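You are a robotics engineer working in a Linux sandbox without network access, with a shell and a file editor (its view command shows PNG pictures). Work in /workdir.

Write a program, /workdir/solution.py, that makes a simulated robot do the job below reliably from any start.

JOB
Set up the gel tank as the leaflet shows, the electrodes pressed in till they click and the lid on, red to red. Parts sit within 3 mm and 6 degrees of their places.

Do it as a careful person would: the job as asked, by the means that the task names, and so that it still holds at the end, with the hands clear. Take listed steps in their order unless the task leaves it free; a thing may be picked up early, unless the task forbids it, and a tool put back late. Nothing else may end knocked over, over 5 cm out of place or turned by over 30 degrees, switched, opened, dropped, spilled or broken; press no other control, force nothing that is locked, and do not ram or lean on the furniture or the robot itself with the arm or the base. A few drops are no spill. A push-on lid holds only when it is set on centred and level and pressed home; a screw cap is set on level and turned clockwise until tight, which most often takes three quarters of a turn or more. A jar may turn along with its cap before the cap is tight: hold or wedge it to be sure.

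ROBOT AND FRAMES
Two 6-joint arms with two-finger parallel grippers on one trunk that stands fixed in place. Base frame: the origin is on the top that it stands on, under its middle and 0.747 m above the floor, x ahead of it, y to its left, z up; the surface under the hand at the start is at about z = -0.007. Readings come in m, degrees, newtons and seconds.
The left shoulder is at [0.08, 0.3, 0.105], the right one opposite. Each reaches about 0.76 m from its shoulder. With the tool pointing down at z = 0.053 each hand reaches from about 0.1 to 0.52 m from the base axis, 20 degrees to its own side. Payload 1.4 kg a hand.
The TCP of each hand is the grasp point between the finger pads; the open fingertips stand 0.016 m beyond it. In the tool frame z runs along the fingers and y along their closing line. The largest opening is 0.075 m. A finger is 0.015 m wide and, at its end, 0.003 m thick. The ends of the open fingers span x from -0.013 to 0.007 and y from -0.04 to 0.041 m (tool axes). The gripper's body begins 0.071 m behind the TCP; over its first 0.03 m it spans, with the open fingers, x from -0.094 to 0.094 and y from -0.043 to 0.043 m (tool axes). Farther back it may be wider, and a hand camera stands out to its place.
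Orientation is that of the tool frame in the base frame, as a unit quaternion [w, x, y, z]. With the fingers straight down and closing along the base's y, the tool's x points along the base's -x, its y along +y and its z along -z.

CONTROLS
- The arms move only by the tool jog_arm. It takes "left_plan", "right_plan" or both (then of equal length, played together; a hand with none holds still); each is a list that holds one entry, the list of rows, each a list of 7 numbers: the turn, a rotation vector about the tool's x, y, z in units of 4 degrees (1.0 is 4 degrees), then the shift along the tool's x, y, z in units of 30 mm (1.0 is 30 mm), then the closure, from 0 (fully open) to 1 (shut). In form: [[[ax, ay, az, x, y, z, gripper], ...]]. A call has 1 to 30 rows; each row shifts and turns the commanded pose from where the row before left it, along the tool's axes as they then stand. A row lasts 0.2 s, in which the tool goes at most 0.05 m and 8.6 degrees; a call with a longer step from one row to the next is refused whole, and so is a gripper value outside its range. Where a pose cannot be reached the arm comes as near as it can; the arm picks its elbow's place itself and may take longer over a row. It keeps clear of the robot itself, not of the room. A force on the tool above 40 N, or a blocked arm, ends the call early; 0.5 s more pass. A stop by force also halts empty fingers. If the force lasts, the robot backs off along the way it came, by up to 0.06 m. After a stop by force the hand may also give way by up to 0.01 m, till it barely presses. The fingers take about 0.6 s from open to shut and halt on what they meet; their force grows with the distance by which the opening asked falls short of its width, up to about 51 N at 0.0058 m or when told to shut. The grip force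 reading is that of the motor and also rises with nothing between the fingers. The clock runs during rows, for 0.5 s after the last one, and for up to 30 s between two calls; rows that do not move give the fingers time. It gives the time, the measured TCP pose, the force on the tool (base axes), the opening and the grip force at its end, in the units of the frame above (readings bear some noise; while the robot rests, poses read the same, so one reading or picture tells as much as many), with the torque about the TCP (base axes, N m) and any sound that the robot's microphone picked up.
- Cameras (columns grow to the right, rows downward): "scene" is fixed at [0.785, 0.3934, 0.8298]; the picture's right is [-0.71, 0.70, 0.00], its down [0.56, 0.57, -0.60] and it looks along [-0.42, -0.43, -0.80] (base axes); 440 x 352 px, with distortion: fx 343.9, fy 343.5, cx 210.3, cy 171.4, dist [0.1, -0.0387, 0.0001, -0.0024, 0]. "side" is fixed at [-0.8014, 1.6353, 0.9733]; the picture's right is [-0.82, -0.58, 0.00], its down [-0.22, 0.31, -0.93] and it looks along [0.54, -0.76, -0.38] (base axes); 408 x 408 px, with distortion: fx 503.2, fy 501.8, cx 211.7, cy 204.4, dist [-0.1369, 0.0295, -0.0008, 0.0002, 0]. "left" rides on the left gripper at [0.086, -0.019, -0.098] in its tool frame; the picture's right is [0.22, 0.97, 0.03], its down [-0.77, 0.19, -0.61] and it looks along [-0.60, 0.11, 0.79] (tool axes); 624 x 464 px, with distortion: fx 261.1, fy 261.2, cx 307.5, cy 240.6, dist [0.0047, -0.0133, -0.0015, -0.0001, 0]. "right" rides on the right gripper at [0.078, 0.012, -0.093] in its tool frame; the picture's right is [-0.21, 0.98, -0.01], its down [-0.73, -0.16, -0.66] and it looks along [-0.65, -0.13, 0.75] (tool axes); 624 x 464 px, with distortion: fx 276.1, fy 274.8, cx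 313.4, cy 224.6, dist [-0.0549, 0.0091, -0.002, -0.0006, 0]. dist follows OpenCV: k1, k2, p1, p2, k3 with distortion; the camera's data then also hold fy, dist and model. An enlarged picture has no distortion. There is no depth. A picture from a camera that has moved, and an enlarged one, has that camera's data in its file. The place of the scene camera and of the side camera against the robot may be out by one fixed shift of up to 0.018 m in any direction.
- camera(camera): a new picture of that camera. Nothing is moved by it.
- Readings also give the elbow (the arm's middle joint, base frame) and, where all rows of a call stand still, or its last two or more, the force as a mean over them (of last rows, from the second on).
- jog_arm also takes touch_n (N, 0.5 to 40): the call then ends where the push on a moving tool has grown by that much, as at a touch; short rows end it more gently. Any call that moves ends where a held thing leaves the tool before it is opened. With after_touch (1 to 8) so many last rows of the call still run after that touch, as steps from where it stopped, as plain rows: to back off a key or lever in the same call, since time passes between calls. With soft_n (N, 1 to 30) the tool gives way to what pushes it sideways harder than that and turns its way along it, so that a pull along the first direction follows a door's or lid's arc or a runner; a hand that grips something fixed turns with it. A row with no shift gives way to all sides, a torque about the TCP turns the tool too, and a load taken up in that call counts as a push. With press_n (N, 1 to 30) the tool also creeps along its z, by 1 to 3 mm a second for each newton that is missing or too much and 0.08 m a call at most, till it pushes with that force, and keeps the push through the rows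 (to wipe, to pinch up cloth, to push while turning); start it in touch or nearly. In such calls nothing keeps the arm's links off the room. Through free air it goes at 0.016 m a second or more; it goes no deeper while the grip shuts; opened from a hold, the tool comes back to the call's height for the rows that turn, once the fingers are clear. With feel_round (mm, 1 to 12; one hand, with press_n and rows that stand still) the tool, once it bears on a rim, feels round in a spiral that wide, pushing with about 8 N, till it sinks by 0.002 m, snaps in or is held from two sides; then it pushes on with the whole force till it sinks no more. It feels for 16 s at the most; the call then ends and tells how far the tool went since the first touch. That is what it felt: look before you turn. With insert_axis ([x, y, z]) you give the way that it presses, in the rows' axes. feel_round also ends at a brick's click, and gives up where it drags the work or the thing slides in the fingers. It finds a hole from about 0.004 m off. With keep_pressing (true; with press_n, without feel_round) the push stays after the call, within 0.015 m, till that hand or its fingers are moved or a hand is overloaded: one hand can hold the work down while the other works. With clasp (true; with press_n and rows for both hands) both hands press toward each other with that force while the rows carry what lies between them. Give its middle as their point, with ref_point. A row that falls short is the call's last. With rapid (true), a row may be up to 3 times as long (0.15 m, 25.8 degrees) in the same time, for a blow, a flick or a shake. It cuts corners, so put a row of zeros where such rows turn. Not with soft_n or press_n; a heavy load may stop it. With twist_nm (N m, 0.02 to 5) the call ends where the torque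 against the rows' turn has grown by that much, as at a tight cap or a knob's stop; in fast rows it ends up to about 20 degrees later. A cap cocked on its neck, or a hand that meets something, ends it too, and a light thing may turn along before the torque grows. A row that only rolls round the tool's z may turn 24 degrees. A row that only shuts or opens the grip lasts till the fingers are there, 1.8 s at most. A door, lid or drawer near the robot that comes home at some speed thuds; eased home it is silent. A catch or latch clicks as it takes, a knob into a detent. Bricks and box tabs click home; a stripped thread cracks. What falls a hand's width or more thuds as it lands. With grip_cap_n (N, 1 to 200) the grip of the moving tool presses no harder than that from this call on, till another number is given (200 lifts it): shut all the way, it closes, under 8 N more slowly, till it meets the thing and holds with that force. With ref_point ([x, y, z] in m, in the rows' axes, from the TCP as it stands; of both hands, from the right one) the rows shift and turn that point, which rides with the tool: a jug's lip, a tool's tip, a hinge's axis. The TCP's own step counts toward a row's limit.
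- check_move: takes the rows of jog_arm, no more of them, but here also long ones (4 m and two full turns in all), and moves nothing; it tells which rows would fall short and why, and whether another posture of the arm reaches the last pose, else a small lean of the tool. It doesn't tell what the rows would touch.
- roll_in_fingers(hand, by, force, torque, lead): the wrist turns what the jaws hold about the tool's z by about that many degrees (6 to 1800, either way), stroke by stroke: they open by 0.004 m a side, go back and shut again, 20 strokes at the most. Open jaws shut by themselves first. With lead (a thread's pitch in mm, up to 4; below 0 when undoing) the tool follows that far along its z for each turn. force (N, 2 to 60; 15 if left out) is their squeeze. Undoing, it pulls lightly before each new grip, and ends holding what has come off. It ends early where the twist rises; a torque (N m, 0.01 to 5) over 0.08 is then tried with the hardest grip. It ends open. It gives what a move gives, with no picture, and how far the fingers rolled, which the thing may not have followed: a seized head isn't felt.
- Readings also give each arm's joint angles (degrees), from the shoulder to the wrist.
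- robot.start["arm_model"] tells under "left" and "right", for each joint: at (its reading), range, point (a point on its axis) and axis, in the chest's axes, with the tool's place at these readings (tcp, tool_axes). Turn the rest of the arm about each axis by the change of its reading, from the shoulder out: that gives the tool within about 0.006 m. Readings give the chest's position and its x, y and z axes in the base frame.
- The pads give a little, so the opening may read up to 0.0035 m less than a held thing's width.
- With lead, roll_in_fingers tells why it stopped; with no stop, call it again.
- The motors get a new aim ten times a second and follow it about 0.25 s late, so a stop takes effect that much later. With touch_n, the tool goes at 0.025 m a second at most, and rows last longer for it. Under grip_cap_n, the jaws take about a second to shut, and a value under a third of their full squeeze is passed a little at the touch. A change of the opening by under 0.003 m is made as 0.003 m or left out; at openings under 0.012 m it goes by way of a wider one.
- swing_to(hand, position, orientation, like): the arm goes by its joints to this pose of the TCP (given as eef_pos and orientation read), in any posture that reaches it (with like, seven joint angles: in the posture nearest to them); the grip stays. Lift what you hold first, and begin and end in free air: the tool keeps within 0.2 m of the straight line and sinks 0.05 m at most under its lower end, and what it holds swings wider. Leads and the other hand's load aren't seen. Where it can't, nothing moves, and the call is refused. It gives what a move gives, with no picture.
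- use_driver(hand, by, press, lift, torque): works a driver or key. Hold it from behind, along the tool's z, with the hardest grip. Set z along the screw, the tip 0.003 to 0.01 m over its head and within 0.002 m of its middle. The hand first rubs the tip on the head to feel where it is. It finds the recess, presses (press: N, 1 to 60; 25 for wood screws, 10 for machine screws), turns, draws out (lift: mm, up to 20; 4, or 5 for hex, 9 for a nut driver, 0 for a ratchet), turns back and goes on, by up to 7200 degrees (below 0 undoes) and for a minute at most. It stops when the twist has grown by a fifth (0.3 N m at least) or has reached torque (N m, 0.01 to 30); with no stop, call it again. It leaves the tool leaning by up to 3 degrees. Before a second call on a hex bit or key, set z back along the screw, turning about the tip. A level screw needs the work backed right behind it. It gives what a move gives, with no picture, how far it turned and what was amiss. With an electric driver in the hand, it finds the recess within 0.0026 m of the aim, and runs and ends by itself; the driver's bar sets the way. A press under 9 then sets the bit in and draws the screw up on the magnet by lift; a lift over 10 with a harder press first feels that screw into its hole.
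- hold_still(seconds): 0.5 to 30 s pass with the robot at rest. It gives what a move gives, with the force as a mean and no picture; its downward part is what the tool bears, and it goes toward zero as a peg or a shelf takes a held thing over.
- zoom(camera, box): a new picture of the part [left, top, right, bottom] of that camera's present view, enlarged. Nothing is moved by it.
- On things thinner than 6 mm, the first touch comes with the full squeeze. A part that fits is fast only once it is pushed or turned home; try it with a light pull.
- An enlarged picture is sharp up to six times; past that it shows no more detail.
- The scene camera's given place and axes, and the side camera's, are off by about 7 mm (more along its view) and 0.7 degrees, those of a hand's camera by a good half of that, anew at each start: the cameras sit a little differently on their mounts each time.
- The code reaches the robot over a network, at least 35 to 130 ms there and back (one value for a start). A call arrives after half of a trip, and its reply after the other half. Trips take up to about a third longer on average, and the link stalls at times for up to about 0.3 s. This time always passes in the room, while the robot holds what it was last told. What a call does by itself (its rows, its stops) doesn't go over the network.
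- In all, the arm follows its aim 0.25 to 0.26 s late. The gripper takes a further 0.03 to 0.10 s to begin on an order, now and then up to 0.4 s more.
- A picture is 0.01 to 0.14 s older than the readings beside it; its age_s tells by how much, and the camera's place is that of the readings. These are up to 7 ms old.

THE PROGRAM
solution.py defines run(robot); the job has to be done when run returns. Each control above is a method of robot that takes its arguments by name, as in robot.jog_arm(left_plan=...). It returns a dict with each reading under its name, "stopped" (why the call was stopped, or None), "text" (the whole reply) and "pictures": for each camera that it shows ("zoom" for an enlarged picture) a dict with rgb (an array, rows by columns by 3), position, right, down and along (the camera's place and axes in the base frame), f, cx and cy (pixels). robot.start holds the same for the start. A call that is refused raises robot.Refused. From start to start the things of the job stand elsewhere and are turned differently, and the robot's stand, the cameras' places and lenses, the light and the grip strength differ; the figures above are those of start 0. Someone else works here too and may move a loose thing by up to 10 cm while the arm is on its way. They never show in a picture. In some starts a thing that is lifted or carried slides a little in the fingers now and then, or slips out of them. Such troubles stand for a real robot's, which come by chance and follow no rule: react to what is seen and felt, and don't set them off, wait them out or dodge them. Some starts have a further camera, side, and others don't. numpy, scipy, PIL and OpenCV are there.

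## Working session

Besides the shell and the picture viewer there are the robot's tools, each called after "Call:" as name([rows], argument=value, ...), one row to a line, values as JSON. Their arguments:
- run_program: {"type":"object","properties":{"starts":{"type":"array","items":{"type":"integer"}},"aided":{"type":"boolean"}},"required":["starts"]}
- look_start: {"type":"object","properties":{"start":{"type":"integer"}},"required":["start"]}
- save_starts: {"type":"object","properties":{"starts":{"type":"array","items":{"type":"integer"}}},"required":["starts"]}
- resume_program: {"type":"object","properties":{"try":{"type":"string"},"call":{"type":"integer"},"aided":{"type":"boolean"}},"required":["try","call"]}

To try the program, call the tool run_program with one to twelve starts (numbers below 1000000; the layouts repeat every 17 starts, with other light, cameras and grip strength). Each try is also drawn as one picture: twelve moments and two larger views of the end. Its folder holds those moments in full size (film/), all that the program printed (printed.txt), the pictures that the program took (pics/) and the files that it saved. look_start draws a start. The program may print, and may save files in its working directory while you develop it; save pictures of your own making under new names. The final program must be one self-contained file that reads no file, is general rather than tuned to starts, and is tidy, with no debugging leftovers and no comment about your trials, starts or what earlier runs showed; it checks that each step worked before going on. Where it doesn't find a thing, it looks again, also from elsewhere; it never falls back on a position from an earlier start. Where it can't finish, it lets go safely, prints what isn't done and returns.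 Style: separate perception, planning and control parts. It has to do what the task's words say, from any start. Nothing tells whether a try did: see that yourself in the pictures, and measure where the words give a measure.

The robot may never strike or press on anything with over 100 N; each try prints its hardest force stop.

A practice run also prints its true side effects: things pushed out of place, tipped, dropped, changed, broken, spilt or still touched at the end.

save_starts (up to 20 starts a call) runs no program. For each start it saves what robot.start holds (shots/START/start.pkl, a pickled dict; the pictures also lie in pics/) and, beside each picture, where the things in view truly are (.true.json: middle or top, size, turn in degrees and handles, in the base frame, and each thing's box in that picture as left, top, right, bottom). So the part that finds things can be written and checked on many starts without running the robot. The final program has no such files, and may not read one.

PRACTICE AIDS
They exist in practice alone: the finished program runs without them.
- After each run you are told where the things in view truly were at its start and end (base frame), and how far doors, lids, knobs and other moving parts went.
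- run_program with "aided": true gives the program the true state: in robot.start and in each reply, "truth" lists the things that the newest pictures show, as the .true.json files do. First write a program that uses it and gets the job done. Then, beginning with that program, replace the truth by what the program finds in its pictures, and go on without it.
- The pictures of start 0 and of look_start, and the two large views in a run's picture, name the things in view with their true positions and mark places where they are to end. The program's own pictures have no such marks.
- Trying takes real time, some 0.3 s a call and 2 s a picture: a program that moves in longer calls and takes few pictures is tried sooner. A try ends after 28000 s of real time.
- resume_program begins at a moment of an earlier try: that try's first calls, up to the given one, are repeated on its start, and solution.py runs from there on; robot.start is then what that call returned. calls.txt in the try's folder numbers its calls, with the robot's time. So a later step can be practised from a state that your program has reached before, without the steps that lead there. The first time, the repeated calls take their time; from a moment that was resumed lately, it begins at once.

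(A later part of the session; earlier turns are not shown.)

```bash
cd /workdir; cat src/c_vision.py
```

```text
# ==================================================================================================
# Perception: models in a single picture
# ==================================================================================================

# Turns red, green and blue into brightness and two colour differences.
OPPONENT = np.array([[.4, .4, .4], [.71, -.71, 0], [-.41, -.41, .82]], np.float32)

# Hue with its tolerance (degrees), least and most saturation, most brightness against the table.
COLOURS = {
    "red": (0, 22, .25, 1, 9), "orange": (31, 17, .3, 1, 9), "green": (125, 40, .25, 1, 9),
    "blue": (222, 28, .28, 1, 9), "tinted": (208, 25, .12, .6, 9), "cream": (0, 180, 0, .3, 9),
    "grey": (0, 180, 0, .16, 9), "black": (0, 180, 0, .5, .6),
}


class Picture:
    """A camera's picture with its lens. Points are given in the camera's axes."""

    DIRECTIONS = 12

    def __init__(self, data, white=None):
        self.rgb = np.ascontiguousarray(data["rgb"])
        self.size = np.array(self.rgb.shape[1::-1])
        self.focal = np.array([data["f"], data.get("fy", data["f"])], float)
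        self.centre = np.array([data["cx"], data["cy"]], float)
        self.distortion = np.array(data.get("dist", np.zeros(5)), float)
        axes = np.transpose([data["right"], data["down"], data["along"]])
        self.place = pose(Rotation.from_matrix(axes).as_matrix(), data["position"])
        self.enlarged = white is not None
        self.white = white if self.enlarged else self._table_colour()

    def _table_colour(self):
        pixels = self.rgb[::4, ::4].reshape(-1, 3) + 1.
        level = pixels.mean(1)
        lit = pixels[(level >= np.median(level) * .8) & (pixels.max(1) < 250)]
        lit = lit if len(lit) > 100 else pixels
        return np.median(lit / lit.mean(1, keepdims=True), axis=0) * np.percentile(level, 70)

    def project(self, points):
        x, y = np.moveaxis(np.clip(points[..., :2] / np.maximum(points[..., 2:], 1e-4), -9, 9), -1, 0)
        k1, k2, p1, p2 = self.distortion[:4]
        square = np.minimum(x * x + y * y, 3)
        gain = 1 + square * (k1 + k2 * square)
        bent = [x * gain + 2 * p1 * x * y + p2 * (square + 2 * x * x),
                y * gain + 2 * p2 * x * y + p1 * (square + 2 * y * y)]
        return np.stack(bent, -1) * self.focal + self.centre

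    def rays(self, pixels):
        rays = np.ones((*pixels.shape[:-1], 3))
        rays[..., :2] = (pixels - self.centre) / self.focal
        for _ in range(12):
            rays[..., :2] += .7 * (pixels - self.project(rays)) / self.focal
        return rays

    def holds(self, pixels, border=3):
        return ((pixels > border) & (pixels < self.size - 1 - border)).all(-1)

    def index(self, pixels):
        column, row = np.moveaxis(np.clip(np.rint(pixels), 0, self.size - 1).astype(int), -1, 0)
        return row, column

    @cached_property
    def smooth(self):
        return cv2.GaussianBlur(self.rgb.astype(np.float32), (0, 0), .6)

    @cached_property
    def opponent(self):
        return self.smooth @ OPPONENT.T

    @cached_property
    def hsv(self):
        return cv2.cvtColor((self.smooth / self.white + .05).astype(np.float32), cv2.COLOR_RGB2HSV)

    def is_coloured(self, colour, pixels=None):
        """Which of the pixels, or of all pixels, have this colour."""
        middle, tolerance, least, most, brightest = COLOURS[colour]
        hsv = self.hsv if pixels is None else self.hsv[self.index(pixels)]
        hue, saturation, value = np.moveaxis(hsv, -1, 0)
        return ((abs((hue - middle + 180) % 360 - 180) <= tolerance) & (saturation >= least)
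                & (saturation <= most) & (value <= brightest))

    @cached_property
    def segments(self):
        """The ends of the straight lines in the picture."""
        darkest = (self.smooth * (self.white.min() / self.white)).min(2).astype(np.uint8)
        found = cv2.createLineSegmentDetector(cv2.LSD_REFINE_STD, 1., .6, 1.2).detect(darkest)[0]
        ends = np.zeros((0, 2, 2)) if found is None else found.reshape(-1, 2, 2).astype(float)
        return ends[norm(ends[:, 1] - ends[:, 0], axis=1) > 5]

    def direction_bin(self, vectors):
        return np.rint(bearing(vectors) / np.pi * self.DIRECTIONS).astype(int) % self.DIRECTIONS

    @cached_property
    def line_nearness(self):
        """For each direction a map that is 1 on lines running that way and fades off them."""
        angles = bearing(self.segments[:, 1] - self.segments[:, 0])
        maps = []
        for direction in np.arange(self.DIRECTIONS) * np.pi / self.DIRECTIONS:
            canvas = np.ones(self.rgb.shape[:2], np.uint8)
            lines = self.segments[abs(np.sin(angles - direction)) < .3]
            cv2.polylines(canvas, list(np.rint(lines).astype(np.int32)), False, 0)
            maps.append(1 / (1 + (np.minimum(cv2.distanceTransform(canvas, cv2.DIST_L2, 3), 99) / 2) ** 3))
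        return np.array(maps)


def cast(scene, rays):
    """Where rays from the camera enter the solids of a scene (shapes with poses), and their paints."""
    depths = [shape.hits(-place[:3, 3] @ place[:3, :3], rays @ place[:3, :3]) for shape, place in scene]
    return np.concatenate(depths, 1), np.concatenate([shape.paint for shape, _ in scene])


def transparency(scene, points):
    """How much of each point's light gets through the scene to the camera."""
    depth, paint = cast(scene, points)
    return np.where(depth < 1, 1 - RGBA[paint, 3], 1).prod(1)


def shade(scene, rays):
    """The plain colours that the scene shows along rays, and how far off its nearest surface is."""
    depth, paint = cast(scene, rays)
    distance = np.minimum(depth.min(1) * norm(rays, axis=1), 1)
    colour, light, each = np.zeros((len(rays), 3)), np.ones((len(rays), 1)), np.arange(len(rays))
    for _ in range(4):
        nearest = depth.argmin(1)
        layer = RGBA[np.where(np.isfinite(depth[each, nearest]), paint[nearest], 0)]
        depth[each, nearest] = np.inf
        colour += light * layer[:, 3:] * layer[:, :3]
        light = light * (1 - layer[:, 3:])
    return colour, distance


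class Outline:
    """The pieces of a shape's edges that should show in a picture, and the edges found near them."""

    MOST_PIECES = 700

    def __init__(self, picture, shape, place, others):
        self.picture, scene, pieces = picture, [(shape, place), *others], shape.samples
        to_eye = inv(place)[:3, 3] - pieces.point
        first, second = ((normal * to_eye).sum(1) > 0 for normal in (pieces.first, pieces.second))
        chosen = np.flatnonzero(np.where(pieces.smooth, first ^ second, first | second)
                                & picture.holds(picture.project(apply(place, pieces.point))))
        chosen = chosen[np.linspace(0, len(chosen) - 1, min(len(chosen), self.MOST_PIECES)).astype(int)]
        light = transparency(scene, apply(place, (pieces.point + .2 * MM * pieces.outward)[chosen]))
        chosen, light = chosen[light > .4], light[light > .4]
        self.pieces = pieces = pieces[chosen]
        points = apply(place, pieces.point)
        aside = unit(np.cross(points, pieces.tangent @ place[:3, :3].T)) * points[:, 2:] / picture.focal[0]
        (left, left_depth), (right, right_depth) = shade(scene, points + aside), shade(scene, points - aside)
        self.contrast = (left - right) @ OPPONENT.T
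        self.move_to(place)
        opacity = RGBA[pieces.paint, 3]
        least = (.35 + .4 * ((abs(left_depth - right_depth) > 12 * MM) & (opacity > .5))) * light
        plainness = np.clip(norm(self.contrast, axis=1) / .35, least, 1)
        self.weight = plainness * np.minimum(self.lengths / 5, 1) * opacity
        # Shade and glare can undo a moderate difference in brightness, but hardly one in colour.
        self.contrast[:, 0] -= np.clip(self.contrast[:, 0], -.35, .35)

    def move_to(self, place):
        """Projects the pieces; slope tells how a twist of the shape shifts each across itself."""
        points, step = apply(place, self.pieces.point), 1e-5
        self.pixels = self.picture.project(points)
        gradient = np.stack([self.picture.project(points + step * axis) - self.pixels
                             for axis in place[:3, :3].T], -1) / step
        along = np.einsum("nij,nj->ni", gradient, self.pieces.tangent)
        self.lengths, self.along = norm(along, axis=1) * self.pieces.length, unit(along)
        self.across = self.along[:, ::-1] * [-1, 1]
        linear = np.einsum("ni,nij->nj", self.across, gradient)
        self.slope = np.c_[linear, np.cross(self.pieces.point, linear)]

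    def search(self, reach):
        """Finds the strongest edges of fitting contrast within reach pixels of each piece."""
        steps = np.arange(-reach - 2, reach + 3)
        grid = (self.pixels[:, None, None] + self.across[:, None, None] * steps[:, None]
                + self.along[:, None, None] * np.array([-1.5, 0, 1.5])[:, None, None])
        values = cv2.remap(self.picture.opponent, grid.reshape(len(grid), -1, 2).astype(np.float32), None,
                           cv2.INTER_LINEAR, borderMode=cv2.BORDER_REPLICATE).reshape(len(grid), 3, -1, 3)
        profile = values.mean(1)
        rise = (profile[:, 2:] - profile[:, :-2]) / 2
        power = (rise ** 2).sum(-1)
        squareness = power / (power + (((values[:, 2] - values[:, 0])[:, 1:-1] / 3) ** 2).sum(-1) + 1e-6)
        expected = norm(self.contrast, axis=1, keepdims=True)
        agreeing = np.maximum(np.einsum("ndc,nc->nd", rise, unit(self.contrast)), 0)
        response = np.where(expected > .17, agreeing, np.sqrt(power))
        before, at, after = response[:, :-2], response[:, 1:-1], response[:, 2:]
        peak = (at > before) & (at >= after)
        offset = steps[2:-2] + peak * (before - after) / np.minimum(2 * (before - 2 * at + after), -1e-6)
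        faint = 1.5 + .012 * profile[:, 2:-2, 0] + 2 * expected
        strength = peak * at ** 2 / (at ** 2 + faint ** 2) * squareness[:, 1:-1] ** 3
        best = np.argsort(-strength, axis=1)[:, :reach // 2 + 2]
        self.strength, self.offset = (np.take_along_axis(v, best, 1).astype(np.float32)
                                      for v in (strength, offset))
        self.reach = reach

    def matcher(self, blur):
        """A function from the pieces' shifts to their support and to the edges that give it."""
        shifts = np.arange(-self.reach - 3 * blur, self.reach + 3 * blur, blur / 3, dtype=np.float32)
        pull = self.strength[:, None] * np.exp(-.5 * ((shifts[:, None] - self.offset[:, None]) / blur) ** 2)
        support, target = pull.max(2), np.take_along_axis(self.offset, pull.argmax(2), 1)
        each = np.arange(len(support))

        def match(moved):
            column = np.clip(np.rint((moved - shifts[0]) * 3 / blur).astype(int), 0, len(shifts) - 1)
            return support[each, column], target[each, column]
        return match


@dataclass
class Fit:
    """A shape's pose in a camera's axes, the twist by which the edges alone would correct it, how
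    firmly they fix it, the share of the outline that was found, and how much outline there was."""

    place: np.ndarray
    pull: np.ndarray
    information: np.ndarray
    quality: float
    extent: float


def best_twist(outline, twists, offset, stiffness):
    """Climbs from many twists towards the edges, held back by a prior, and keeps the best."""
    weight = outline.weight * min(1, 60 / outline.weight.sum())
    squares = (outline.slope[:, :, None] * outline.slope[:, None]).reshape(-1, 36)

    def ranked(candidates, match):
        strain = np.einsum("ki,ij,kj->k", candidates + offset, stiffness, candidates + offset)
        return candidates[np.argsort(strain / 4 - match(candidates @ outline.slope.T)[0] @ weight)]

    for blur, count in ((max(1.5, outline.reach / 6), 40), (max(1.1, outline.reach / 14), 15), (.8, 5)):
        match = outline.matcher(blur)
        twists = ranked(twists, match)[:count]
        for _ in range(4):
            support, target = match(twists @ outline.slope.T)
            trust = support * weight * 2 / blur ** 2
            wanted = (trust * target) @ outline.slope - stiffness @ offset
            twists = np.linalg.solve((trust @ squares).reshape(-1, 6, 6) + stiffness, wanted[..., None])[..., 0]
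    return ranked(twists, match)[0], match


def fit_shape(picture, shape, guess, doubt, others):
    """Fits a shape to the picture's edges near a guess with covariance doubt; None if out of sight."""
    place, outline, reach = guess, None, 0
    random = np.random.default_rng(0)
    for widening, count in ((1.5, 1200), (.15, 300), (.02, 100)):
        if outline is None or reach > 8:
            outline = Outline(picture, shape, place, others)
            if outline.weight.sum() < 5:
                return None
        outline.move_to(place)
        swing = np.sqrt(np.einsum("ni,ij,nj->n", outline.slope, doubt, outline.slope))
        reach = max(3, reach // 3) if reach else int(np.clip(2.5 * np.percentile(swing, 80) + 2, 4, 40))
        outline.search(reach)
        twists = random.multivariate_normal(np.zeros(6), doubt * widening, min(count, reach ** 3 // 8))
        twists[0] = 0
        step, match = best_twist(outline, twists, between(guess, place), inv(doubt))
        place = place @ twist(step)
    support, target = match(outline.slope @ step)
    extent = outline.weight.sum()
    trust = 3 * support * outline.weight * min(1, 60 / extent)
    information = outline.slope.T @ (outline.slope * trust[:, None]) + inv(spread(50, 30))
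    pull = np.linalg.solve(information, outline.slope.T @ (trust * (target - outline.slope @ step)))
    ways = outline.across.T * outline.weight
    weakest_way = np.linalg.eigvals(inv(ways @ outline.across + np.eye(2)) @ (ways * support) @ outline.across)
    quality = (support @ outline.weight / extent + weakest_way.real.min()) / 2
    return Fit(place, pull, information, quality, extent)


def colour_match(picture, thing, places):
    """For each pose the share of the thing's marks that have their colour, in the worst colour."""
    shares = []
    for colour, points in thing.marks.items():
        pixels = picture.project(apply(places, points * MM))
        shares.append((picture.is_coloured(colour, pixels) & picture.holds(pixels)).mean(-1))
    return np.min(shares, axis=0)


def poses_on_lines(picture, shape, camera, resting):
    """All poses, shifted and turned on the table from resting, that put a level edge on a line."""
    rays = picture.rays(picture.segments) @ camera[:3, :3].T
    rays = rays[(unit(rays)[..., 2] < -.5).all(1)]
    edges = apply(resting, np.array([edge[:2] for edge in shape.edges]))
    runs = edges[:, 1] - edges[:, 0]
    lengths = norm(runs, axis=1)
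    angles, origins = [], []
    for k in np.flatnonzero((abs(runs[:, 2]) < 1e-6) & (lengths > .28 * lengths.max())):
        ends = camera[:3, 3] + rays * (edges[k, 0, 2] - camera[2, 3]) / rays[..., 2:]
        ends = ends[abs(norm(ends[:, 1] - ends[:, 0], axis=1) / lengths[k] - .85) < .35]
        seen = np.r_[ends, ends[:, ::-1]] @ [1, 1j, 0]
        own = edges[k] @ [1, 1j, 0]
        angle = np.angle((seen[:, 1] - seen[:, 0]) / (own[1] - own[0]))
        for mix in np.linspace([1, 0], [0, 1], max(3, int(lengths[k] / .025))):
            angles.append(angle)
            origins.append(seen @ mix - np.exp(1j * angle) * (own @ mix))
    angles, origins = np.concatenate(angles), np.concatenate(origins)
    return pose(about(Z, angles), np.outer(origins.real, X) + np.outer(origins.imag, Y)) @ resting


def line_match(picture, shape, places):
    """For each pose roughly the share of the shape's outline that lies on lines of the picture."""
    pieces = shape.samples[np.linspace(0, len(shape.samples) - 1, 150).astype(int)]
    to_eye = inv(places)[:, None, :3, 3] - pieces.point
    first, second = ((normal * to_eye).sum(-1) > 0 for normal in (pieces.first, pieces.second))
    pixels = picture.project(apply(places, pieces.point))
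    runs = picture.project(apply(places, pieces.point + pieces.tangent * pieces.length[:, None])) - pixels
    weight = norm(runs, axis=-1) * ((first ^ second) + .4 * (first & second & ~pieces.smooth))
    near = picture.line_nearness[(picture.direction_bin(runs), *picture.index(pixels))]
    return (near * weight * picture.holds(pixels)).sum(1) / (weight.sum(1) + 1e-9)


def likely_places(picture, thing, places, count):
    """The few distinct poses among many in which the thing best matches colours and lines."""
    colours = colour_match(picture, thing, places)
    best = np.argsort(-colours, kind="stable")[:min(4000, (colours > .2).sum())]
    places, colours = places[best], colours[best]
    scores = line_match(picture, thing.shape, places) * np.minimum(colours + .4, 1)
    chosen = []
    while len(chosen) < count and len(places) and scores.max() > .22:
        best = places[scores.argmax()]
        chosen.append(best)
        apart = norm(places[:, :3, 3] - best[:3, 3], axis=1) > 6 * MM
        apart |= abs(places[:, :3, 1] @ best[:3, 1]) < np.cos(8 * DEG)
        places, scores = places[apart], scores[apart]
    return chosen
```

```bash
cd /workdir; cat src/d_world.py
```

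```text
# ==================================================================================================
# Perception: one belief about the things and the arms
# ==================================================================================================

class Belief:
    """A joint Gaussian over named vectors and poses, kept by an extended Kalman filter."""

    def __init__(self):
        self.mean, self.slots, self.covariance = {}, {}, np.zeros((0, 0))

    def __getitem__(self, key):
        return self.mean[key]

    @staticmethod
    def _plus(value, step):
        return value @ twist(step) if value.ndim == 2 else value + step

    @staticmethod
    def _minus(value, base):
        return between(base, value) if value.ndim == 2 else value - base

    def _linearise(self, function, keys):
        """The value of a function that reads these entries, and its derivative."""
        value, step = function(), 1e-6
        slope = np.zeros((len(self._minus(value, value)), len(self.covariance)))
        for key in keys:
            mean = self.mean[key]
            for slot, nudge in zip(self.slots[key], np.eye(len(self.slots[key])) * step):
                self.mean[key] = self._plus(mean, nudge)
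                slope[:, slot] = self._minus(function(), value) / step
            self.mean[key] = mean
        return value, slope

    def state(self):
        return dict(self.mean), self.covariance.copy()

    def restore(self, state):
        self.mean, self.covariance = state

    def deviation(self, key):
        return np.sqrt(np.diag(self.covariance)[self.slots[key]])

    def predict(self, function, keys):
        value, slope = self._linearise(function, keys)
        return value, slope @ self.covariance @ slope.T

    def assign(self, key, function, keys, noise):
        """Makes an entry, new or old, a function of other entries plus noise."""
        if key not in self.slots:
            self.slots[key] = len(self.covariance) + np.arange(len(noise))
            self.covariance = block_diag(self.covariance, noise)
        value, slope = self._linearise(function, keys)
        change = np.eye(len(self.covariance))
        change[self.slots[key]] = slope
        self.mean[key], self.covariance = value, change @ self.covariance @ change.T
        self.loosen(key, noise)

    def put(self, key, value, noise):
        self.assign(key, lambda: np.array(value, float), [], noise)

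    def loosen(self, key, noise):
        self.covariance[np.ix_(self.slots[key], self.slots[key])] += noise

    def observe(self, error, keys, noise, gate=np.inf):
        """Takes in that error() is zero but for noise, unless that is over gate sigmas off."""
        before, step = dict(self.mean), np.zeros(len(self.covariance))
        for _ in range(2):
            value, slope = self._linearise(error, keys)
            surprise = slope @ step - value
            weighting = inv(slope @ self.covariance @ slope.T + noise)
            gain = self.covariance @ slope.T @ weighting
            step = gain @ surprise
            self.mean = {key: self._plus(mean, step[self.slots[key]]) for key, mean in before.items()}
        if surprise @ weighting @ surprise > gate ** 2:
            self.mean = before
            return False
        kept = np.eye(len(step)) - gain @ slope
        self.covariance = kept @ self.covariance @ kept.T + gain @ noise @ gain.T
        return True


def tool_reading(reply, side):
    w, x, y, z = reply[f"{side}_orientation"]
    return pose(Rotation.from_quat([x, y, z, w]).as_matrix(), reply[f"{side}_eef_pos"])


class Hand:
    """Where a hand and its camera truly are, given the readings and what is known of their errors:
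    an offset in each joint, a fixed shift, the camera's seat, and play that changes with each move."""

    PLAY = spread(.6, .2)
    REST = np.radians([0, 25, 74, 81, 90, 0])

    def __init__(self, side, start, belief):
        self.side, self.belief = side, belief
        self.chain = Chain(start["arm_model"][side], np.array(start["chest position"]))
        self.keys = [(side, name) for name in ("offsets", "shift", "play", "mount")]
        self.offsets, self.shift, self.play, self.mount = self.keys
        self.joints = self.chain.inverse(tool_reading(start, side))
        self.opening = start[f"{side}_width"]
        picture = Picture(start["pictures"][side])
        self.read_mount = inv(tool_reading(start, side)) @ picture.place
        belief.put(self.offsets, np.zeros(6), np.diag(np.radians([.5, .4, .6, 3.5, 2.5, 2.5]) ** 2))
        belief.assign(self.shift, self._levelling_shift, [self.offsets], np.eye(3) * (2.5 * MM) ** 2)
        belief.put(self.play, np.zeros(6), self.PLAY)
        belief.put(self.mount, self.read_mount, spread(4.5, .3))
        self._find_fingers(picture)

    def _levelling_shift(self):
        """Readings put the fingertips about right in the rest posture, whatever the offsets."""
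        off = self.chain.forward(self.REST + self.belief[self.offsets])
        return (self.chain.forward(self.REST) - off)[:3, 3]

    def _find_fingers(self, picture):
        def fingers():
            return inv(self.belief[self.mount])
        for _ in range(2):
            guess, doubt = self.belief.predict(fingers, [self.mount])
            fit = fit_shape(picture, self.fingers(), guess, doubt + spread(.5, 0), [])
            if fit:
                self.belief.observe(lambda: between(fit.place, fingers()) - fit.pull, [self.mount],
                                    inv(fit.information) + spread(.3, .2))

    def fingers(self, scale=1):
        return finger_shape(round(self.opening / MM), round(scale, 2))

    def take_reading(self, reply):
        joints = self.chain.inverse(tool_reading(reply, self.side))
        kept = np.exp(-norm(joints - self.joints) / (40 * DEG) - .01)
        self.belief.assign(self.play, lambda: self.belief[self.play] * kept, [self.play],
                           self.PLAY * (1 - kept ** 2))
        self.joints, self.opening = joints, reply[f"{self.side}_width"]

    def tool(self, joints=None):
        """The true pose of the tool, now or at other joint readings."""
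        joints = (self.joints if joints is None else joints) + self.belief[self.offsets]
        return shift(self.belief[self.shift]) @ self.chain.forward(joints) @ twist(self.belief[self.play])

    def camera(self):
        return self.tool() @ self.belief[self.mount]

    def joints_for(self, tool):
        """The joint readings at which the tool truly has this pose."""
        plain = shift(-self.belief[self.shift]) @ tool @ inv(twist(self.belief[self.play]))
        return self.chain.inverse(plain) - self.belief[self.offsets]

    def margin(self, tool):
        """How far inside the arm's limits a pose is; below zero if it is out of reach."""
        joints = self.joints_for(tool)
        offsets, doubt = self.belief[self.offsets], 2 * self.belief.deviation(self.offsets)
        return np.min([self.chain.margin(joints + off) for off in (0, offsets - doubt, offsets + doubt)], 0)


class World:
    """Where the things are. The pose of a held thing is kept against the hand that holds it."""

    def __init__(self, start):
        self.belief = Belief()
        self.belief.put("scale", [.97], np.eye(1) * .04 ** 2)
        self.belief.put("table", [0.], np.eye(1) * (7 * MM) ** 2)
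        self.hands = {side: Hand(side, start, self.belief) for side in SIDES}
        self.things = make_kit()
        self.tank = self.things["tank"]
        self.last_seen = {}

    @property
    def scale(self):
        return self.belief["scale"][0]

    @property
    def table(self):
        return self.belief["table"][0]

    def loose(self):
        return [thing for thing in self.things.values() if not thing.seated]

    def known(self):
        return [thing for thing in self.loose() if thing.sightings]

    def load(self, hand):
        return next((thing for thing in self.things.values() if thing.holder is hand), None)

    def keys(self, thing):
        """The belief's entries that a thing's pose depends on."""
        return [thing, *(thing.holder.keys if thing.holder else [])]

    @staticmethod
    def frame(holder):
        return holder.tool() if holder else np.eye(4)

    def place(self, thing):
        return self.frame(thing.holder) @ self.belief[thing]

    def corners(self, thing, place=None):
        return apply(self.place(thing) if place is None else place, thing.shape.corners * self.scale)

    def hand_over(self, thing, holder, noise):
        """Lets a thing ride with another holder from where it is now."""
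        former, keys = thing.holder, self.keys(thing)
        thing.holder = holder
        self.belief.assign(thing, lambda: inv(self.frame(holder)) @ self.frame(former) @ self.belief[thing],
                           {*keys, *self.keys(thing)}, noise)

    def clamp(self, thing, hand, tab):
        """Notes that the fingers have shut on a tab, which centres it and turns it square to them."""
        self.hand_over(thing, hand, spread(1 + tab.closing, 2 - tab.closing))

        def askew():
            middle = apply(self.belief[thing], tab.middle * MM * self.scale)
            return np.r_[middle[1], (self.belief[thing][:3, :3] @ tab.closing)[::2]]
        self.belief.observe(askew, [thing], np.diag([.4 * MM, .5 * DEG, .5 * DEG]) ** 2)

    def leave_in_tank(self, thing, seat):
        """Notes that a thing was let go in its seat (millimetres, in the tank's axes)."""
        thing.holder, thing.misses = None, 0
        self.belief.assign(thing, lambda: self.place(self.tank) @ shift(seat * MM * self.scale),
                           [self.tank, "scale"], spread(.5, .6))

    def join(self, thing, seat):
        """Makes a seated thing a part of the tank's model."""
        tank, thing.seated = self.tank, True
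        tank.shape = Shape(tank.shape.drawing + [(paint, corners + seat) for paint, corners in thing.shape.drawing])
        if "electrode" in thing.name:
            tank.marks.update({colour: points + seat for colour, points in thing.marks.items()})

    def doubt(self, thing, millimetres, degrees):
        """Allows for a thing having been shifted and turned on the table."""
        upright = inv(block_diag(*[self.place(thing)[:3, :3]] * 2))
        self.belief.loosen(thing, upright @ spread(millimetres * (X + Y), degrees * Z) @ upright.T)

    def forget(self, thing):
        if thing.sightings:
            self.last_seen[thing] = self.place(thing)[:3, 3]
        thing.holder, thing.sightings = None, 0

    def seen_from(self, hand, thing):
        """Where the thing's model has to be, in the camera's axes, to look like the thing."""
        place = inv(hand.camera()) @ self.place(thing)
        return pose(place[:3, :3], place[:3, 3] / self.scale)

    def expect(self, hand, thing):
        return self.belief.predict(lambda: self.seen_from(hand, thing),
                                   {"scale", *hand.keys, *self.keys(thing)})

    def box(self, hand, picture, thing):
        """The top left and bottom right corner of the thing in a picture."""
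        pixels = picture.project(apply(self.seen_from(hand, thing), thing.shape.corners))
        return np.array([pixels.min(0), pixels.max(0)])

    def screens(self, hand, picture, thing):
        """The shapes that may hide a thing or lie behind it."""
        tool = inv(self.belief[hand.mount])
        tool[:3, 3] /= self.scale
        low, high = self.box(hand, picture, thing)
        boxes = [(other, self.box(hand, picture, other)) for other in self.known() if other is not thing]
        return [(hand.fingers(self.scale), tool), (PALM, tool)] + [
            (other.shape, self.seen_from(hand, other))
            for other, box in boxes if (box[0] < high).all() and (box[1] > low).all()]

    def showing(self, hand, picture, thing, points):
        """The pixels of those points of a thing that nothing else should hide."""
        points = apply(self.seen_from(hand, thing), points)
        pixels = picture.project(points)
        return pixels[picture.holds(pixels) & (transparency(self.screens(hand, picture, thing), points) > .4)]

    def exposure(self, hand, picture, thing):
        """The share of a thing that should show in a picture."""
        points = thing.shape.samples.point[::5]
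        return len(self.showing(hand, picture, thing, points)) / len(points)

    def lacks_colour(self, hand, picture, thing):
        """Whether marks of a thing that are in plain view fail to have their colour."""
        marks = [(colour, self.showing(hand, picture, thing, points * MM)) for colour, points in thing.marks.items()]
        return any(len(pixels) > 3 and picture.is_coloured(colour, pixels).mean() < .2 for colour, pixels in marks)

    def take_in(self, hand, thing, fit, gate=6):
        noise = inv(fit.information) * 2 + spread(.15, .12)
        return self.belief.observe(lambda: between(fit.place, self.seen_from(hand, thing)) - fit.pull,
                                   {"scale", *hand.keys, *self.keys(thing)}, noise, gate)

    def convincing(self, thing, fit):
        return fit is not None and fit.quality > thing.least_quality + 3 / fit.extent

    def track(self, hand, picture, thing):
        """Looks for a thing about where it should be, and tells whether it is there."""
        exposure = self.exposure(hand, picture, thing)
        if exposure < .2:
            return False
        guess, doubt = self.expect(hand, thing)
        fit = fit_shape(picture, thing.shape, guess, doubt + spread(.3, .2), self.screens(hand, picture, thing))
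        if fit is None:
            return False
        before = self.belief.state()
        if self.convincing(thing, fit) and self.take_in(hand, thing, fit) \
                and not self.lacks_colour(hand, picture, thing):
            thing.sightings, thing.misses = thing.sightings + (not picture.enlarged), 0
            return True
        self.belief.restore(before)
        thing.misses += exposure > .4 if thing.sightings == 1 else exposure > .7 and fit.extent > 45
        return False

    def suppose(self, thing, place):
        """Starts the belief about a thing anew: it rests on the table somewhere near this pose."""
        loose = spread((50, 50, .3), (.15, .15, 20)) if thing is self.tank else spread((50, 50, 4), (2, 2, 20))
        axes = block_diag(place[:3, :3], place[:3, :3])
        level = self.table
        thing.holder, thing.sightings, thing.misses = None, 1, 0
        self.belief.assign(thing, lambda: shift((self.table - level) * Z) @ place, ["table"],
                           axes.T @ loose @ axes)

    def is_vacant(self, thing, places):
        """For each pose on the table, whether the thing would stand clear of all others there."""
        shape = thing.shape
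        middle = (shape.low + shape.high) / 2 * [1, 1, .8]
        probes = apply(places, (middle + np.outer(np.linspace(-.8, .8, 9), shape.high * Y)) * self.scale)
        vacant = np.ones(len(places), bool)
        for other in self.known():
            if other is not thing and not other.holder:
                inside = apply(inv(self.place(other)), probes) / self.scale
                vacant &= ~((inside > other.shape.low - 2 * MM)
                            & (inside < other.shape.high + 2 * MM)).all(-1).any(-1)
        return vacant

    def detect(self, hand, picture, thing):
        """Looks for a lost thing anywhere on the table in this picture, and tells whether it is there."""
        camera = hand.camera()
        camera[:3, 3] /= self.scale
        places = poses_on_lines(picture, thing.shape, camera, shift(self.table / self.scale * Z))
        true_places = places.copy()
        true_places[:, :3, 3] *= self.scale
        fits = []
        for guess in likely_places(picture, thing, inv(camera) @ places[self.is_vacant(thing, true_places)], 5):
            place = camera @ guess
            place[:3, 3] *= self.scale
            self.suppose(thing, place)
            ray = unit(guess[:3, 3] @ guess[:3, :3])
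            aim = block_diag((np.eye(3) - np.outer(ray, ray)) / (4 * MM) ** 2, np.eye(3) / (4 * DEG) ** 2)
            doubt = inv(inv(self.expect(hand, thing)[1]) + aim)
            fit = fit_shape(picture, thing.shape, guess, doubt, self.screens(hand, picture, thing))
            if self.convincing(thing, fit) and self.exposure(hand, picture, thing) > .5 \
                    and colour_match(picture, thing, fit.place) > .35:
                fits.append((fit, place))
        thing.sightings = 0
        if fits:
            fit, place = max(fits, key=lambda entry: entry[0].quality - 3 / entry[0].extent)
            self.suppose(thing, place)
            thing.sightings = int(self.take_in(hand, thing, fit, gate=4.5))
        return bool(thing.sightings)

    def follow(self, hand, picture):
        """Follows the known things in a picture, forgets those that are gone, returns those it shows."""
        seen = set()
        for thing in self.known():
            if self.track(hand, picture, thing):
                seen.add(thing)
            elif not thing.holder and thing.misses >= min(thing.sightings, 3):
                self.forget(thing)
        return seen
```

```bash
cd /workdir; cat src/f_planning.py
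```

```text
# ==================================================================================================
# Planning
# ==================================================================================================

FINGERTIP = 15 * MM
SAFE_MARGIN = 3 * DEG
CARRY_HEIGHT = 100 * MM
HALF_TURN = turn(np.pi * Z)


class Setback(Exception):
    """Something went wrong in a way that another try may mend."""


class Defeat(Exception):
    """The job can't be finished."""


@dataclass
class Step:
    """A part, its seat in the tank, the height over the seat at which it may first touch, whether
    it has to be pressed till it clicks, and how far beyond the tank it has to be held so as not to
    hide it. Lengths are in millimetres."""

    thing: Thing
    seat: np.ndarray
    entry: float
    clicks: bool = False
    standoff: float = 0


def assembly_steps(things, combs):
    """The leaflet's steps, given the combs' colours from the black end to the red end."""
    return [
        Step(things["red electrode"], 91.8 * X + 13.5 * Z, 37, clicks=True),
        Step(things["black electrode"], -91.8 * X + 13.5 * Z, 37, clicks=True),
        Step(things["tray"], 25.6 * Z, 25),
        Step(things["first gate"], -57.6 * X + 25.6 * Z, 25),
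        Step(things["second gate"], 57.6 * X + 25.6 * Z, 25),
        *[Step(things[f"{colour} comb"], x * X + 31 * Z, 11) for colour, x in zip(combs, (-30, 0, 30))],
        Step(things["lid"], 43.8 * Z, 11, clicks=True, standoff=110),
    ]


@dataclass
class Grip:
    """A hand, the tool's pose in the part's axes, the tab that it takes, what it costs to lean or
    to grip off centre, and the opening to come with."""

    hand: Hand
    tool: np.ndarray
    tab: Tab
    cost: float = 0
    opening: float = 0


def raised(place, height):
    return shift(height * Z) @ place


def pointing_down(position, heading):
    return shift(position) @ turn(heading * Z) @ turn(np.pi * Y)


def within_reach(hand, tool):
    """The pose, leant outwards as little as the arm needs to reach it, or as suits it best."""
    axis = unit(np.cross(tool[:3, 3] - hand.chain.foot, Z))
    leans = np.arange(0, 46) * DEG
    leant = pose(about(axis, leans) @ tool[:3, :3], tool[:3, 3])
    return leant[np.argmax(np.minimum(hand.margin(leant), SAFE_MARGIN) - leans / 10)]


def straight_line(start, end, step, angle=5 * DEG):
    """Poses along the straight way, without the start."""
    change = between(start, end)
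    count = int(max(norm(change[:3]) / step, norm(change[3:]) / angle)) + 1
    return [start @ twist(change * (i + 1) / count) for i in range(count)]


class Planner:
    """Chooses grips, places to change grip at, viewpoints and ways from what the world holds."""

    # Places over the table from which each hand's camera covers its side of the work.
    LOOKOUTS = [("right", .3, -.14), ("right", .36, -.36), ("right", .47, -.3), ("right", .42, -.49),
                ("right", .28, -.43), ("left", .29, -.09), ("left", .29, .05), ("left", .365, .04),
                ("right", .365, -.1), ("right", .3, 0), ("right", .25, -.28), ("right", .33, -.6),
                ("right", .5, -.42), ("left", .24, .12), ("left", .36, .13)]

    def __init__(self, world):
        self.world = world
        self.vacated = {}

    # ---- Grips ----

    def seat(self, step, turned=False):
        place = self.world.place(self.world.tank) @ shift(step.seat * MM * self.world.scale)
        return place @ HALF_TURN if turned else place

    def grips(self, thing):
        """Every way to take a part by a tab."""
        for tab, way in itertools.product(thing.tabs, BOTH):
            level = np.transpose([np.cross(way * tab.closing, -Z), way * tab.closing, -Z])
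            for slide, lean in itertools.product(tab.slides, range(-30, 31, 6)):
                tips = (tab.top + slide * level[:, 0] - tab.depth * Z) * MM * self.world.scale
                tool = pose(level @ rot(lean * DEG * Y), tips) @ shift((2 * MM, 0, -FINGERTIP))
                for hand in self.world.hands.values():
                    yield Grip(hand, tool, tab, (lean / 15) ** 2 + abs(slide) / 16)

    def room(self, grip, thing, place, gap):
        """The least distance from the table or the other things to the hand, with the part at this
        place and each finger that far off its tab."""
        world = self.world
        camera = apply(world.belief[grip.hand.mount], block(22, 22, (-25, 2)) * MM)
        fingers = finger_shape(round(grip.tab.thickness * world.scale + 2 * gap / MM)).samples.point
        points = apply(place @ grip.tool, np.r_[fingers, PALM.samples.point, camera])
        gaps = [other.shape.gaps(apply(inv(world.place(other)), points) / world.scale).min()
                for other in world.known() if other is not thing]
        return min([points[:, 2].min() - world.table + 3 * MM, *gaps])

    def fit_opening(self, grip, thing):
        """Sets the opening that leaves the fingers the most leeway, and returns that leeway."""
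        place = self.world.place(thing)
        leeway, gap = max((min(gap, self.room(grip, thing, place, gap)), gap)
                          for gap in np.array([2, 3, 4, 5, 7]) * MM)
        grip.opening = grip.tab.thickness * self.world.scale * MM + 2 * gap
        return leeway

    @staticmethod
    def tightness(leeway):
        return (6 * MM / (leeway + 1.5 * MM)) ** 2 if leeway > -MM else np.inf

    @staticmethod
    def strain(grip, places, rise=30 * MM, least=SAFE_MARGIN):
        """What it costs the arm to hold the part at each place and above it; infinite out of reach."""
        margin = np.minimum(*(grip.hand.margin(raised(places, height) @ grip.tool) for height in (0, rise)))
        distance = norm(places[..., :3, 3] - grip.hand.chain.foot, axis=-1)
        return np.where(margin > least, (8 * DEG / np.maximum(margin, DEG)) ** 2 + 2 * distance, np.inf)

    def best_seat(self, step, grip, least=SAFE_MARGIN):
        """What it costs to seat a part in this grip, and whether it goes in turned end for end."""
        options = []
        for turned in (False, True)[:1 + step.thing.reversible]:
            seat = self.seat(step, turned)
            cost = self.strain(grip, seat, (step.entry + 8) * MM, least)
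            if np.isfinite(cost):
                cost += self.tightness(self.room(grip, step.thing, seat, 2 * MM))
            options.append((cost, turned))
        return min(options)

    def resting_places(self, thing):
        """Free poses on the table amid the places where the kit has stood, and how cramped each is.
        Where a thin part stood, its rack is taken to be."""
        world, cell = self.world, 2 * MM
        standing = {other: world.corners(other) for other in world.known() if not other.holder}
        ground = np.concatenate([*standing.values(), *self.vacated.values()])
        low, high = ground.min(0) - .2, ground.max(0) + .2

        def cells(points):
            return np.rint((points - low)[..., :2] / cell).astype(np.int32)

        def paint(points, value, border):
            outline = cv2.convexHull(cells(points))
            cv2.fillConvexPoly(free, outline, value)
            cv2.polylines(free, [outline], True, value, 1 + round(2 * border / cell))
        free = np.zeros(cells(high)[::-1], np.uint8)
        paint(ground, 1, 30 * MM)
        for other, corners in standing.items():
            if other is not thing:
                paint(corners, 0, 0)
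        for other, corners in self.vacated.items():
            if other.shape.high[0] < 10 * MM:
                paint(corners, 0, 15 * MM)
        clearance = cv2.distanceTransform(free, cv2.DIST_L2, 5) * cell
        x, y, yaw = np.reshape(np.meshgrid(*(np.arange(low[k] + .2, high[k] - .2, 10 * MM) for k in (0, 1)),
                                           np.arange(0, 360, 15) * DEG), (3, -1))
        places = pose(about(Z, yaw + bearing(world.place(world.tank)[:3, 0])), np.c_[x, y, 0 * x + world.table])
        sole = np.array(list(itertools.product(np.linspace(-1, 1, 9), np.linspace(-1, 1, 5), [0])))
        column, row = cells(apply(places, sole * thing.shape.high * world.scale)).T
        room = clearance[row, column].min(0)
        chosen = np.flatnonzero(room > 7 * MM)
        chosen = np.random.default_rng(0).permutation(chosen)[:1500]
        return places[chosen], (10 * MM / room[chosen]) ** 2 + 30 * abs(x[chosen] - ground[:, 0].mean())

    def costs_to_go(self, step, grips, places, penalties):
        """What is left to pay from holding a part in each grip, and from its resting at each place,
        if it may be put down and taken anew on its way to the seat."""
        holding = np.array([self.best_seat(step, grip)[0] for grip in grips])
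        strains = np.array([self.strain(grip, places) for grip in grips])
        for _ in range(2):
            resting = 12 + penalties + (strains.T + holding + [grip.cost for grip in grips]).min(1)
            holding = np.minimum(holding, (strains + resting).min(1, initial=np.inf))
        return holding, resting

    def next_grip(self, step):
        """The grip with which to begin a part's way to its seat."""
        thing, grips = step.thing, list(self.grips(step.thing))
        costs, _ = self.costs_to_go(step, grips, *self.resting_places(thing))
        costs += [grip.cost + self.strain(grip, self.world.place(thing)) for grip in grips]
        best, choice = np.inf, None
        for k in np.argsort(costs):
            if costs[k] >= best:
                break
            cost = costs[k] + self.tightness(self.fit_opening(grips[k], thing))
            if cost < best:
                best, choice = cost, grips[k]
        if choice is None:
            raise Setback("no arm can take it to its seat from where it is")
        return choice

    def stopover(self, step, grip):
        """Where to put down a part that is held in this grip, so as to take it anew."""
        thing = step.thing
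        places, penalties = self.resting_places(thing)
        _, costs = self.costs_to_go(step, list(self.grips(thing)), places, penalties)
        costs = np.minimum(costs, 1e3 + penalties) + self.strain(grip, places, least=DEG)
        costs += 3 * norm(places[:, :3, 3] - self.world.place(thing)[:3, 3], axis=1)
        for k in np.argsort(costs)[:100]:
            if np.isfinite(costs[k]) and self.room(grip, thing, places[k], 5 * MM) > 2 * MM:
                return places[k]
        raise Setback("there is no free place to put it down")

    # ---- Ways ----

    def lowest_point(self, hand, tool):
        """The height of the lowest point of the hand and its load in this pose."""
        load = self.world.load(hand)
        carried = [self.world.corners(load, self.world.belief[load])] if load else []
        return apply(tool, np.concatenate([hand.fingers().corners, PALM.corners, *carried]))[:, 2].min()

    def clear_height(self):
        """A height that clears the whole kit."""
        return self.world.table + max(CARRY_HEIGHT, self.world.tank.shape.high[2] + 15 * MM)

    def aloft(self, hand, tool):
        """A reachable pose over this one in which the hand and its load clear the whole kit."""
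        for _ in range(3):
            tool = within_reach(hand, raised(tool, max(0, self.clear_height() - self.lowest_point(hand, tool))))
        return tool

    def way(self, hand, goal):
        """Poses that lead up, across in an arc of the joints, and down to the goal. While it turns
        the lid, the hand draws back and rises, so that the lid's ends keep off what stands around."""
        start = hand.tool()
        first, last = self.aloft(hand, start), self.aloft(hand, goal)
        joints, change = hand.joints_for(first), hand.joints_for(last) - hand.joints_for(first)
        count = int(max(abs(change[:3]).max() / (3.5 * DEG), abs(change[3:]).max() / (5.5 * DEG))) + 1
        swing = min(1, norm(between(first, last)[3:]) / 2) * (self.world.things["lid"].holder is hand)
        arc = []
        for share in np.arange(1, count + 1) / count:
            detour = shift(np.array([-.06, 0, .015]) * swing * np.sin(share * np.pi))
            arc.append(self.aloft(hand, detour @ hand.tool(joints + change * share)))
        poses = straight_line(start, first, 20 * MM) + arc + straight_line(last, goal, 20 * MM)
        return [tool for tool in poses[:-1] if hand.margin(tool) > 0] + [goal]

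    # ---- Viewpoints ----

    def lookouts(self, near=None):
        """Hands with poses to search the table from; those nearest to a given point come first."""
        spots = self.LOOKOUTS if near is None else sorted(self.LOOKOUTS, key=lambda spot: norm(spot[1:] - near[:2]))
        for turned, (side, x, y) in itertools.product(np.radians([0, 40, -40]), spots):
            hand = self.world.hands[side]
            position = np.array([x, y, self.clear_height() + 25 * MM])
            yield hand, within_reach(hand, pointing_down(position, bearing(position - hand.chain.foot) / 2 + turned))

    def reading_poses(self):
        """Hands with poses from which their cameras look ahead at what stands behind the kit."""
        for lean, (side, y) in itertools.product((35, 50, 20), (("left", .25), ("left", .12), ("right", -.1),
                                                                ("left", .38), ("right", -.3))):
            yield self.world.hands[side], pointing_down((.35, y, .19), 0) @ turn(-lean * DEG * Y)

    def beside(self, hand, tool, attempt):
        """A pose over this one and to its side, from which the fingers don't hide what is below it.
        The first try looks from the side of the tank."""
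        way = np.sign((self.world.place(self.world.tank) - tool)[:3, 3] @ tool[:3, 1] + 5 * MM) * (-1) ** attempt
        poses = [self.aloft(hand, tool @ shift(offset * way * MM * Y)) for offset in (40, -40, 20, -20, 0)]
        return max(poses, key=lambda candidate: min(hand.margin(candidate), 2 * DEG))

    def parking(self, hand):
        """A pose out of the other arm's way, high over the table."""
        return within_reach(hand, pointing_down(hand.chain.foot + (.2, 0, .2), 0))
```

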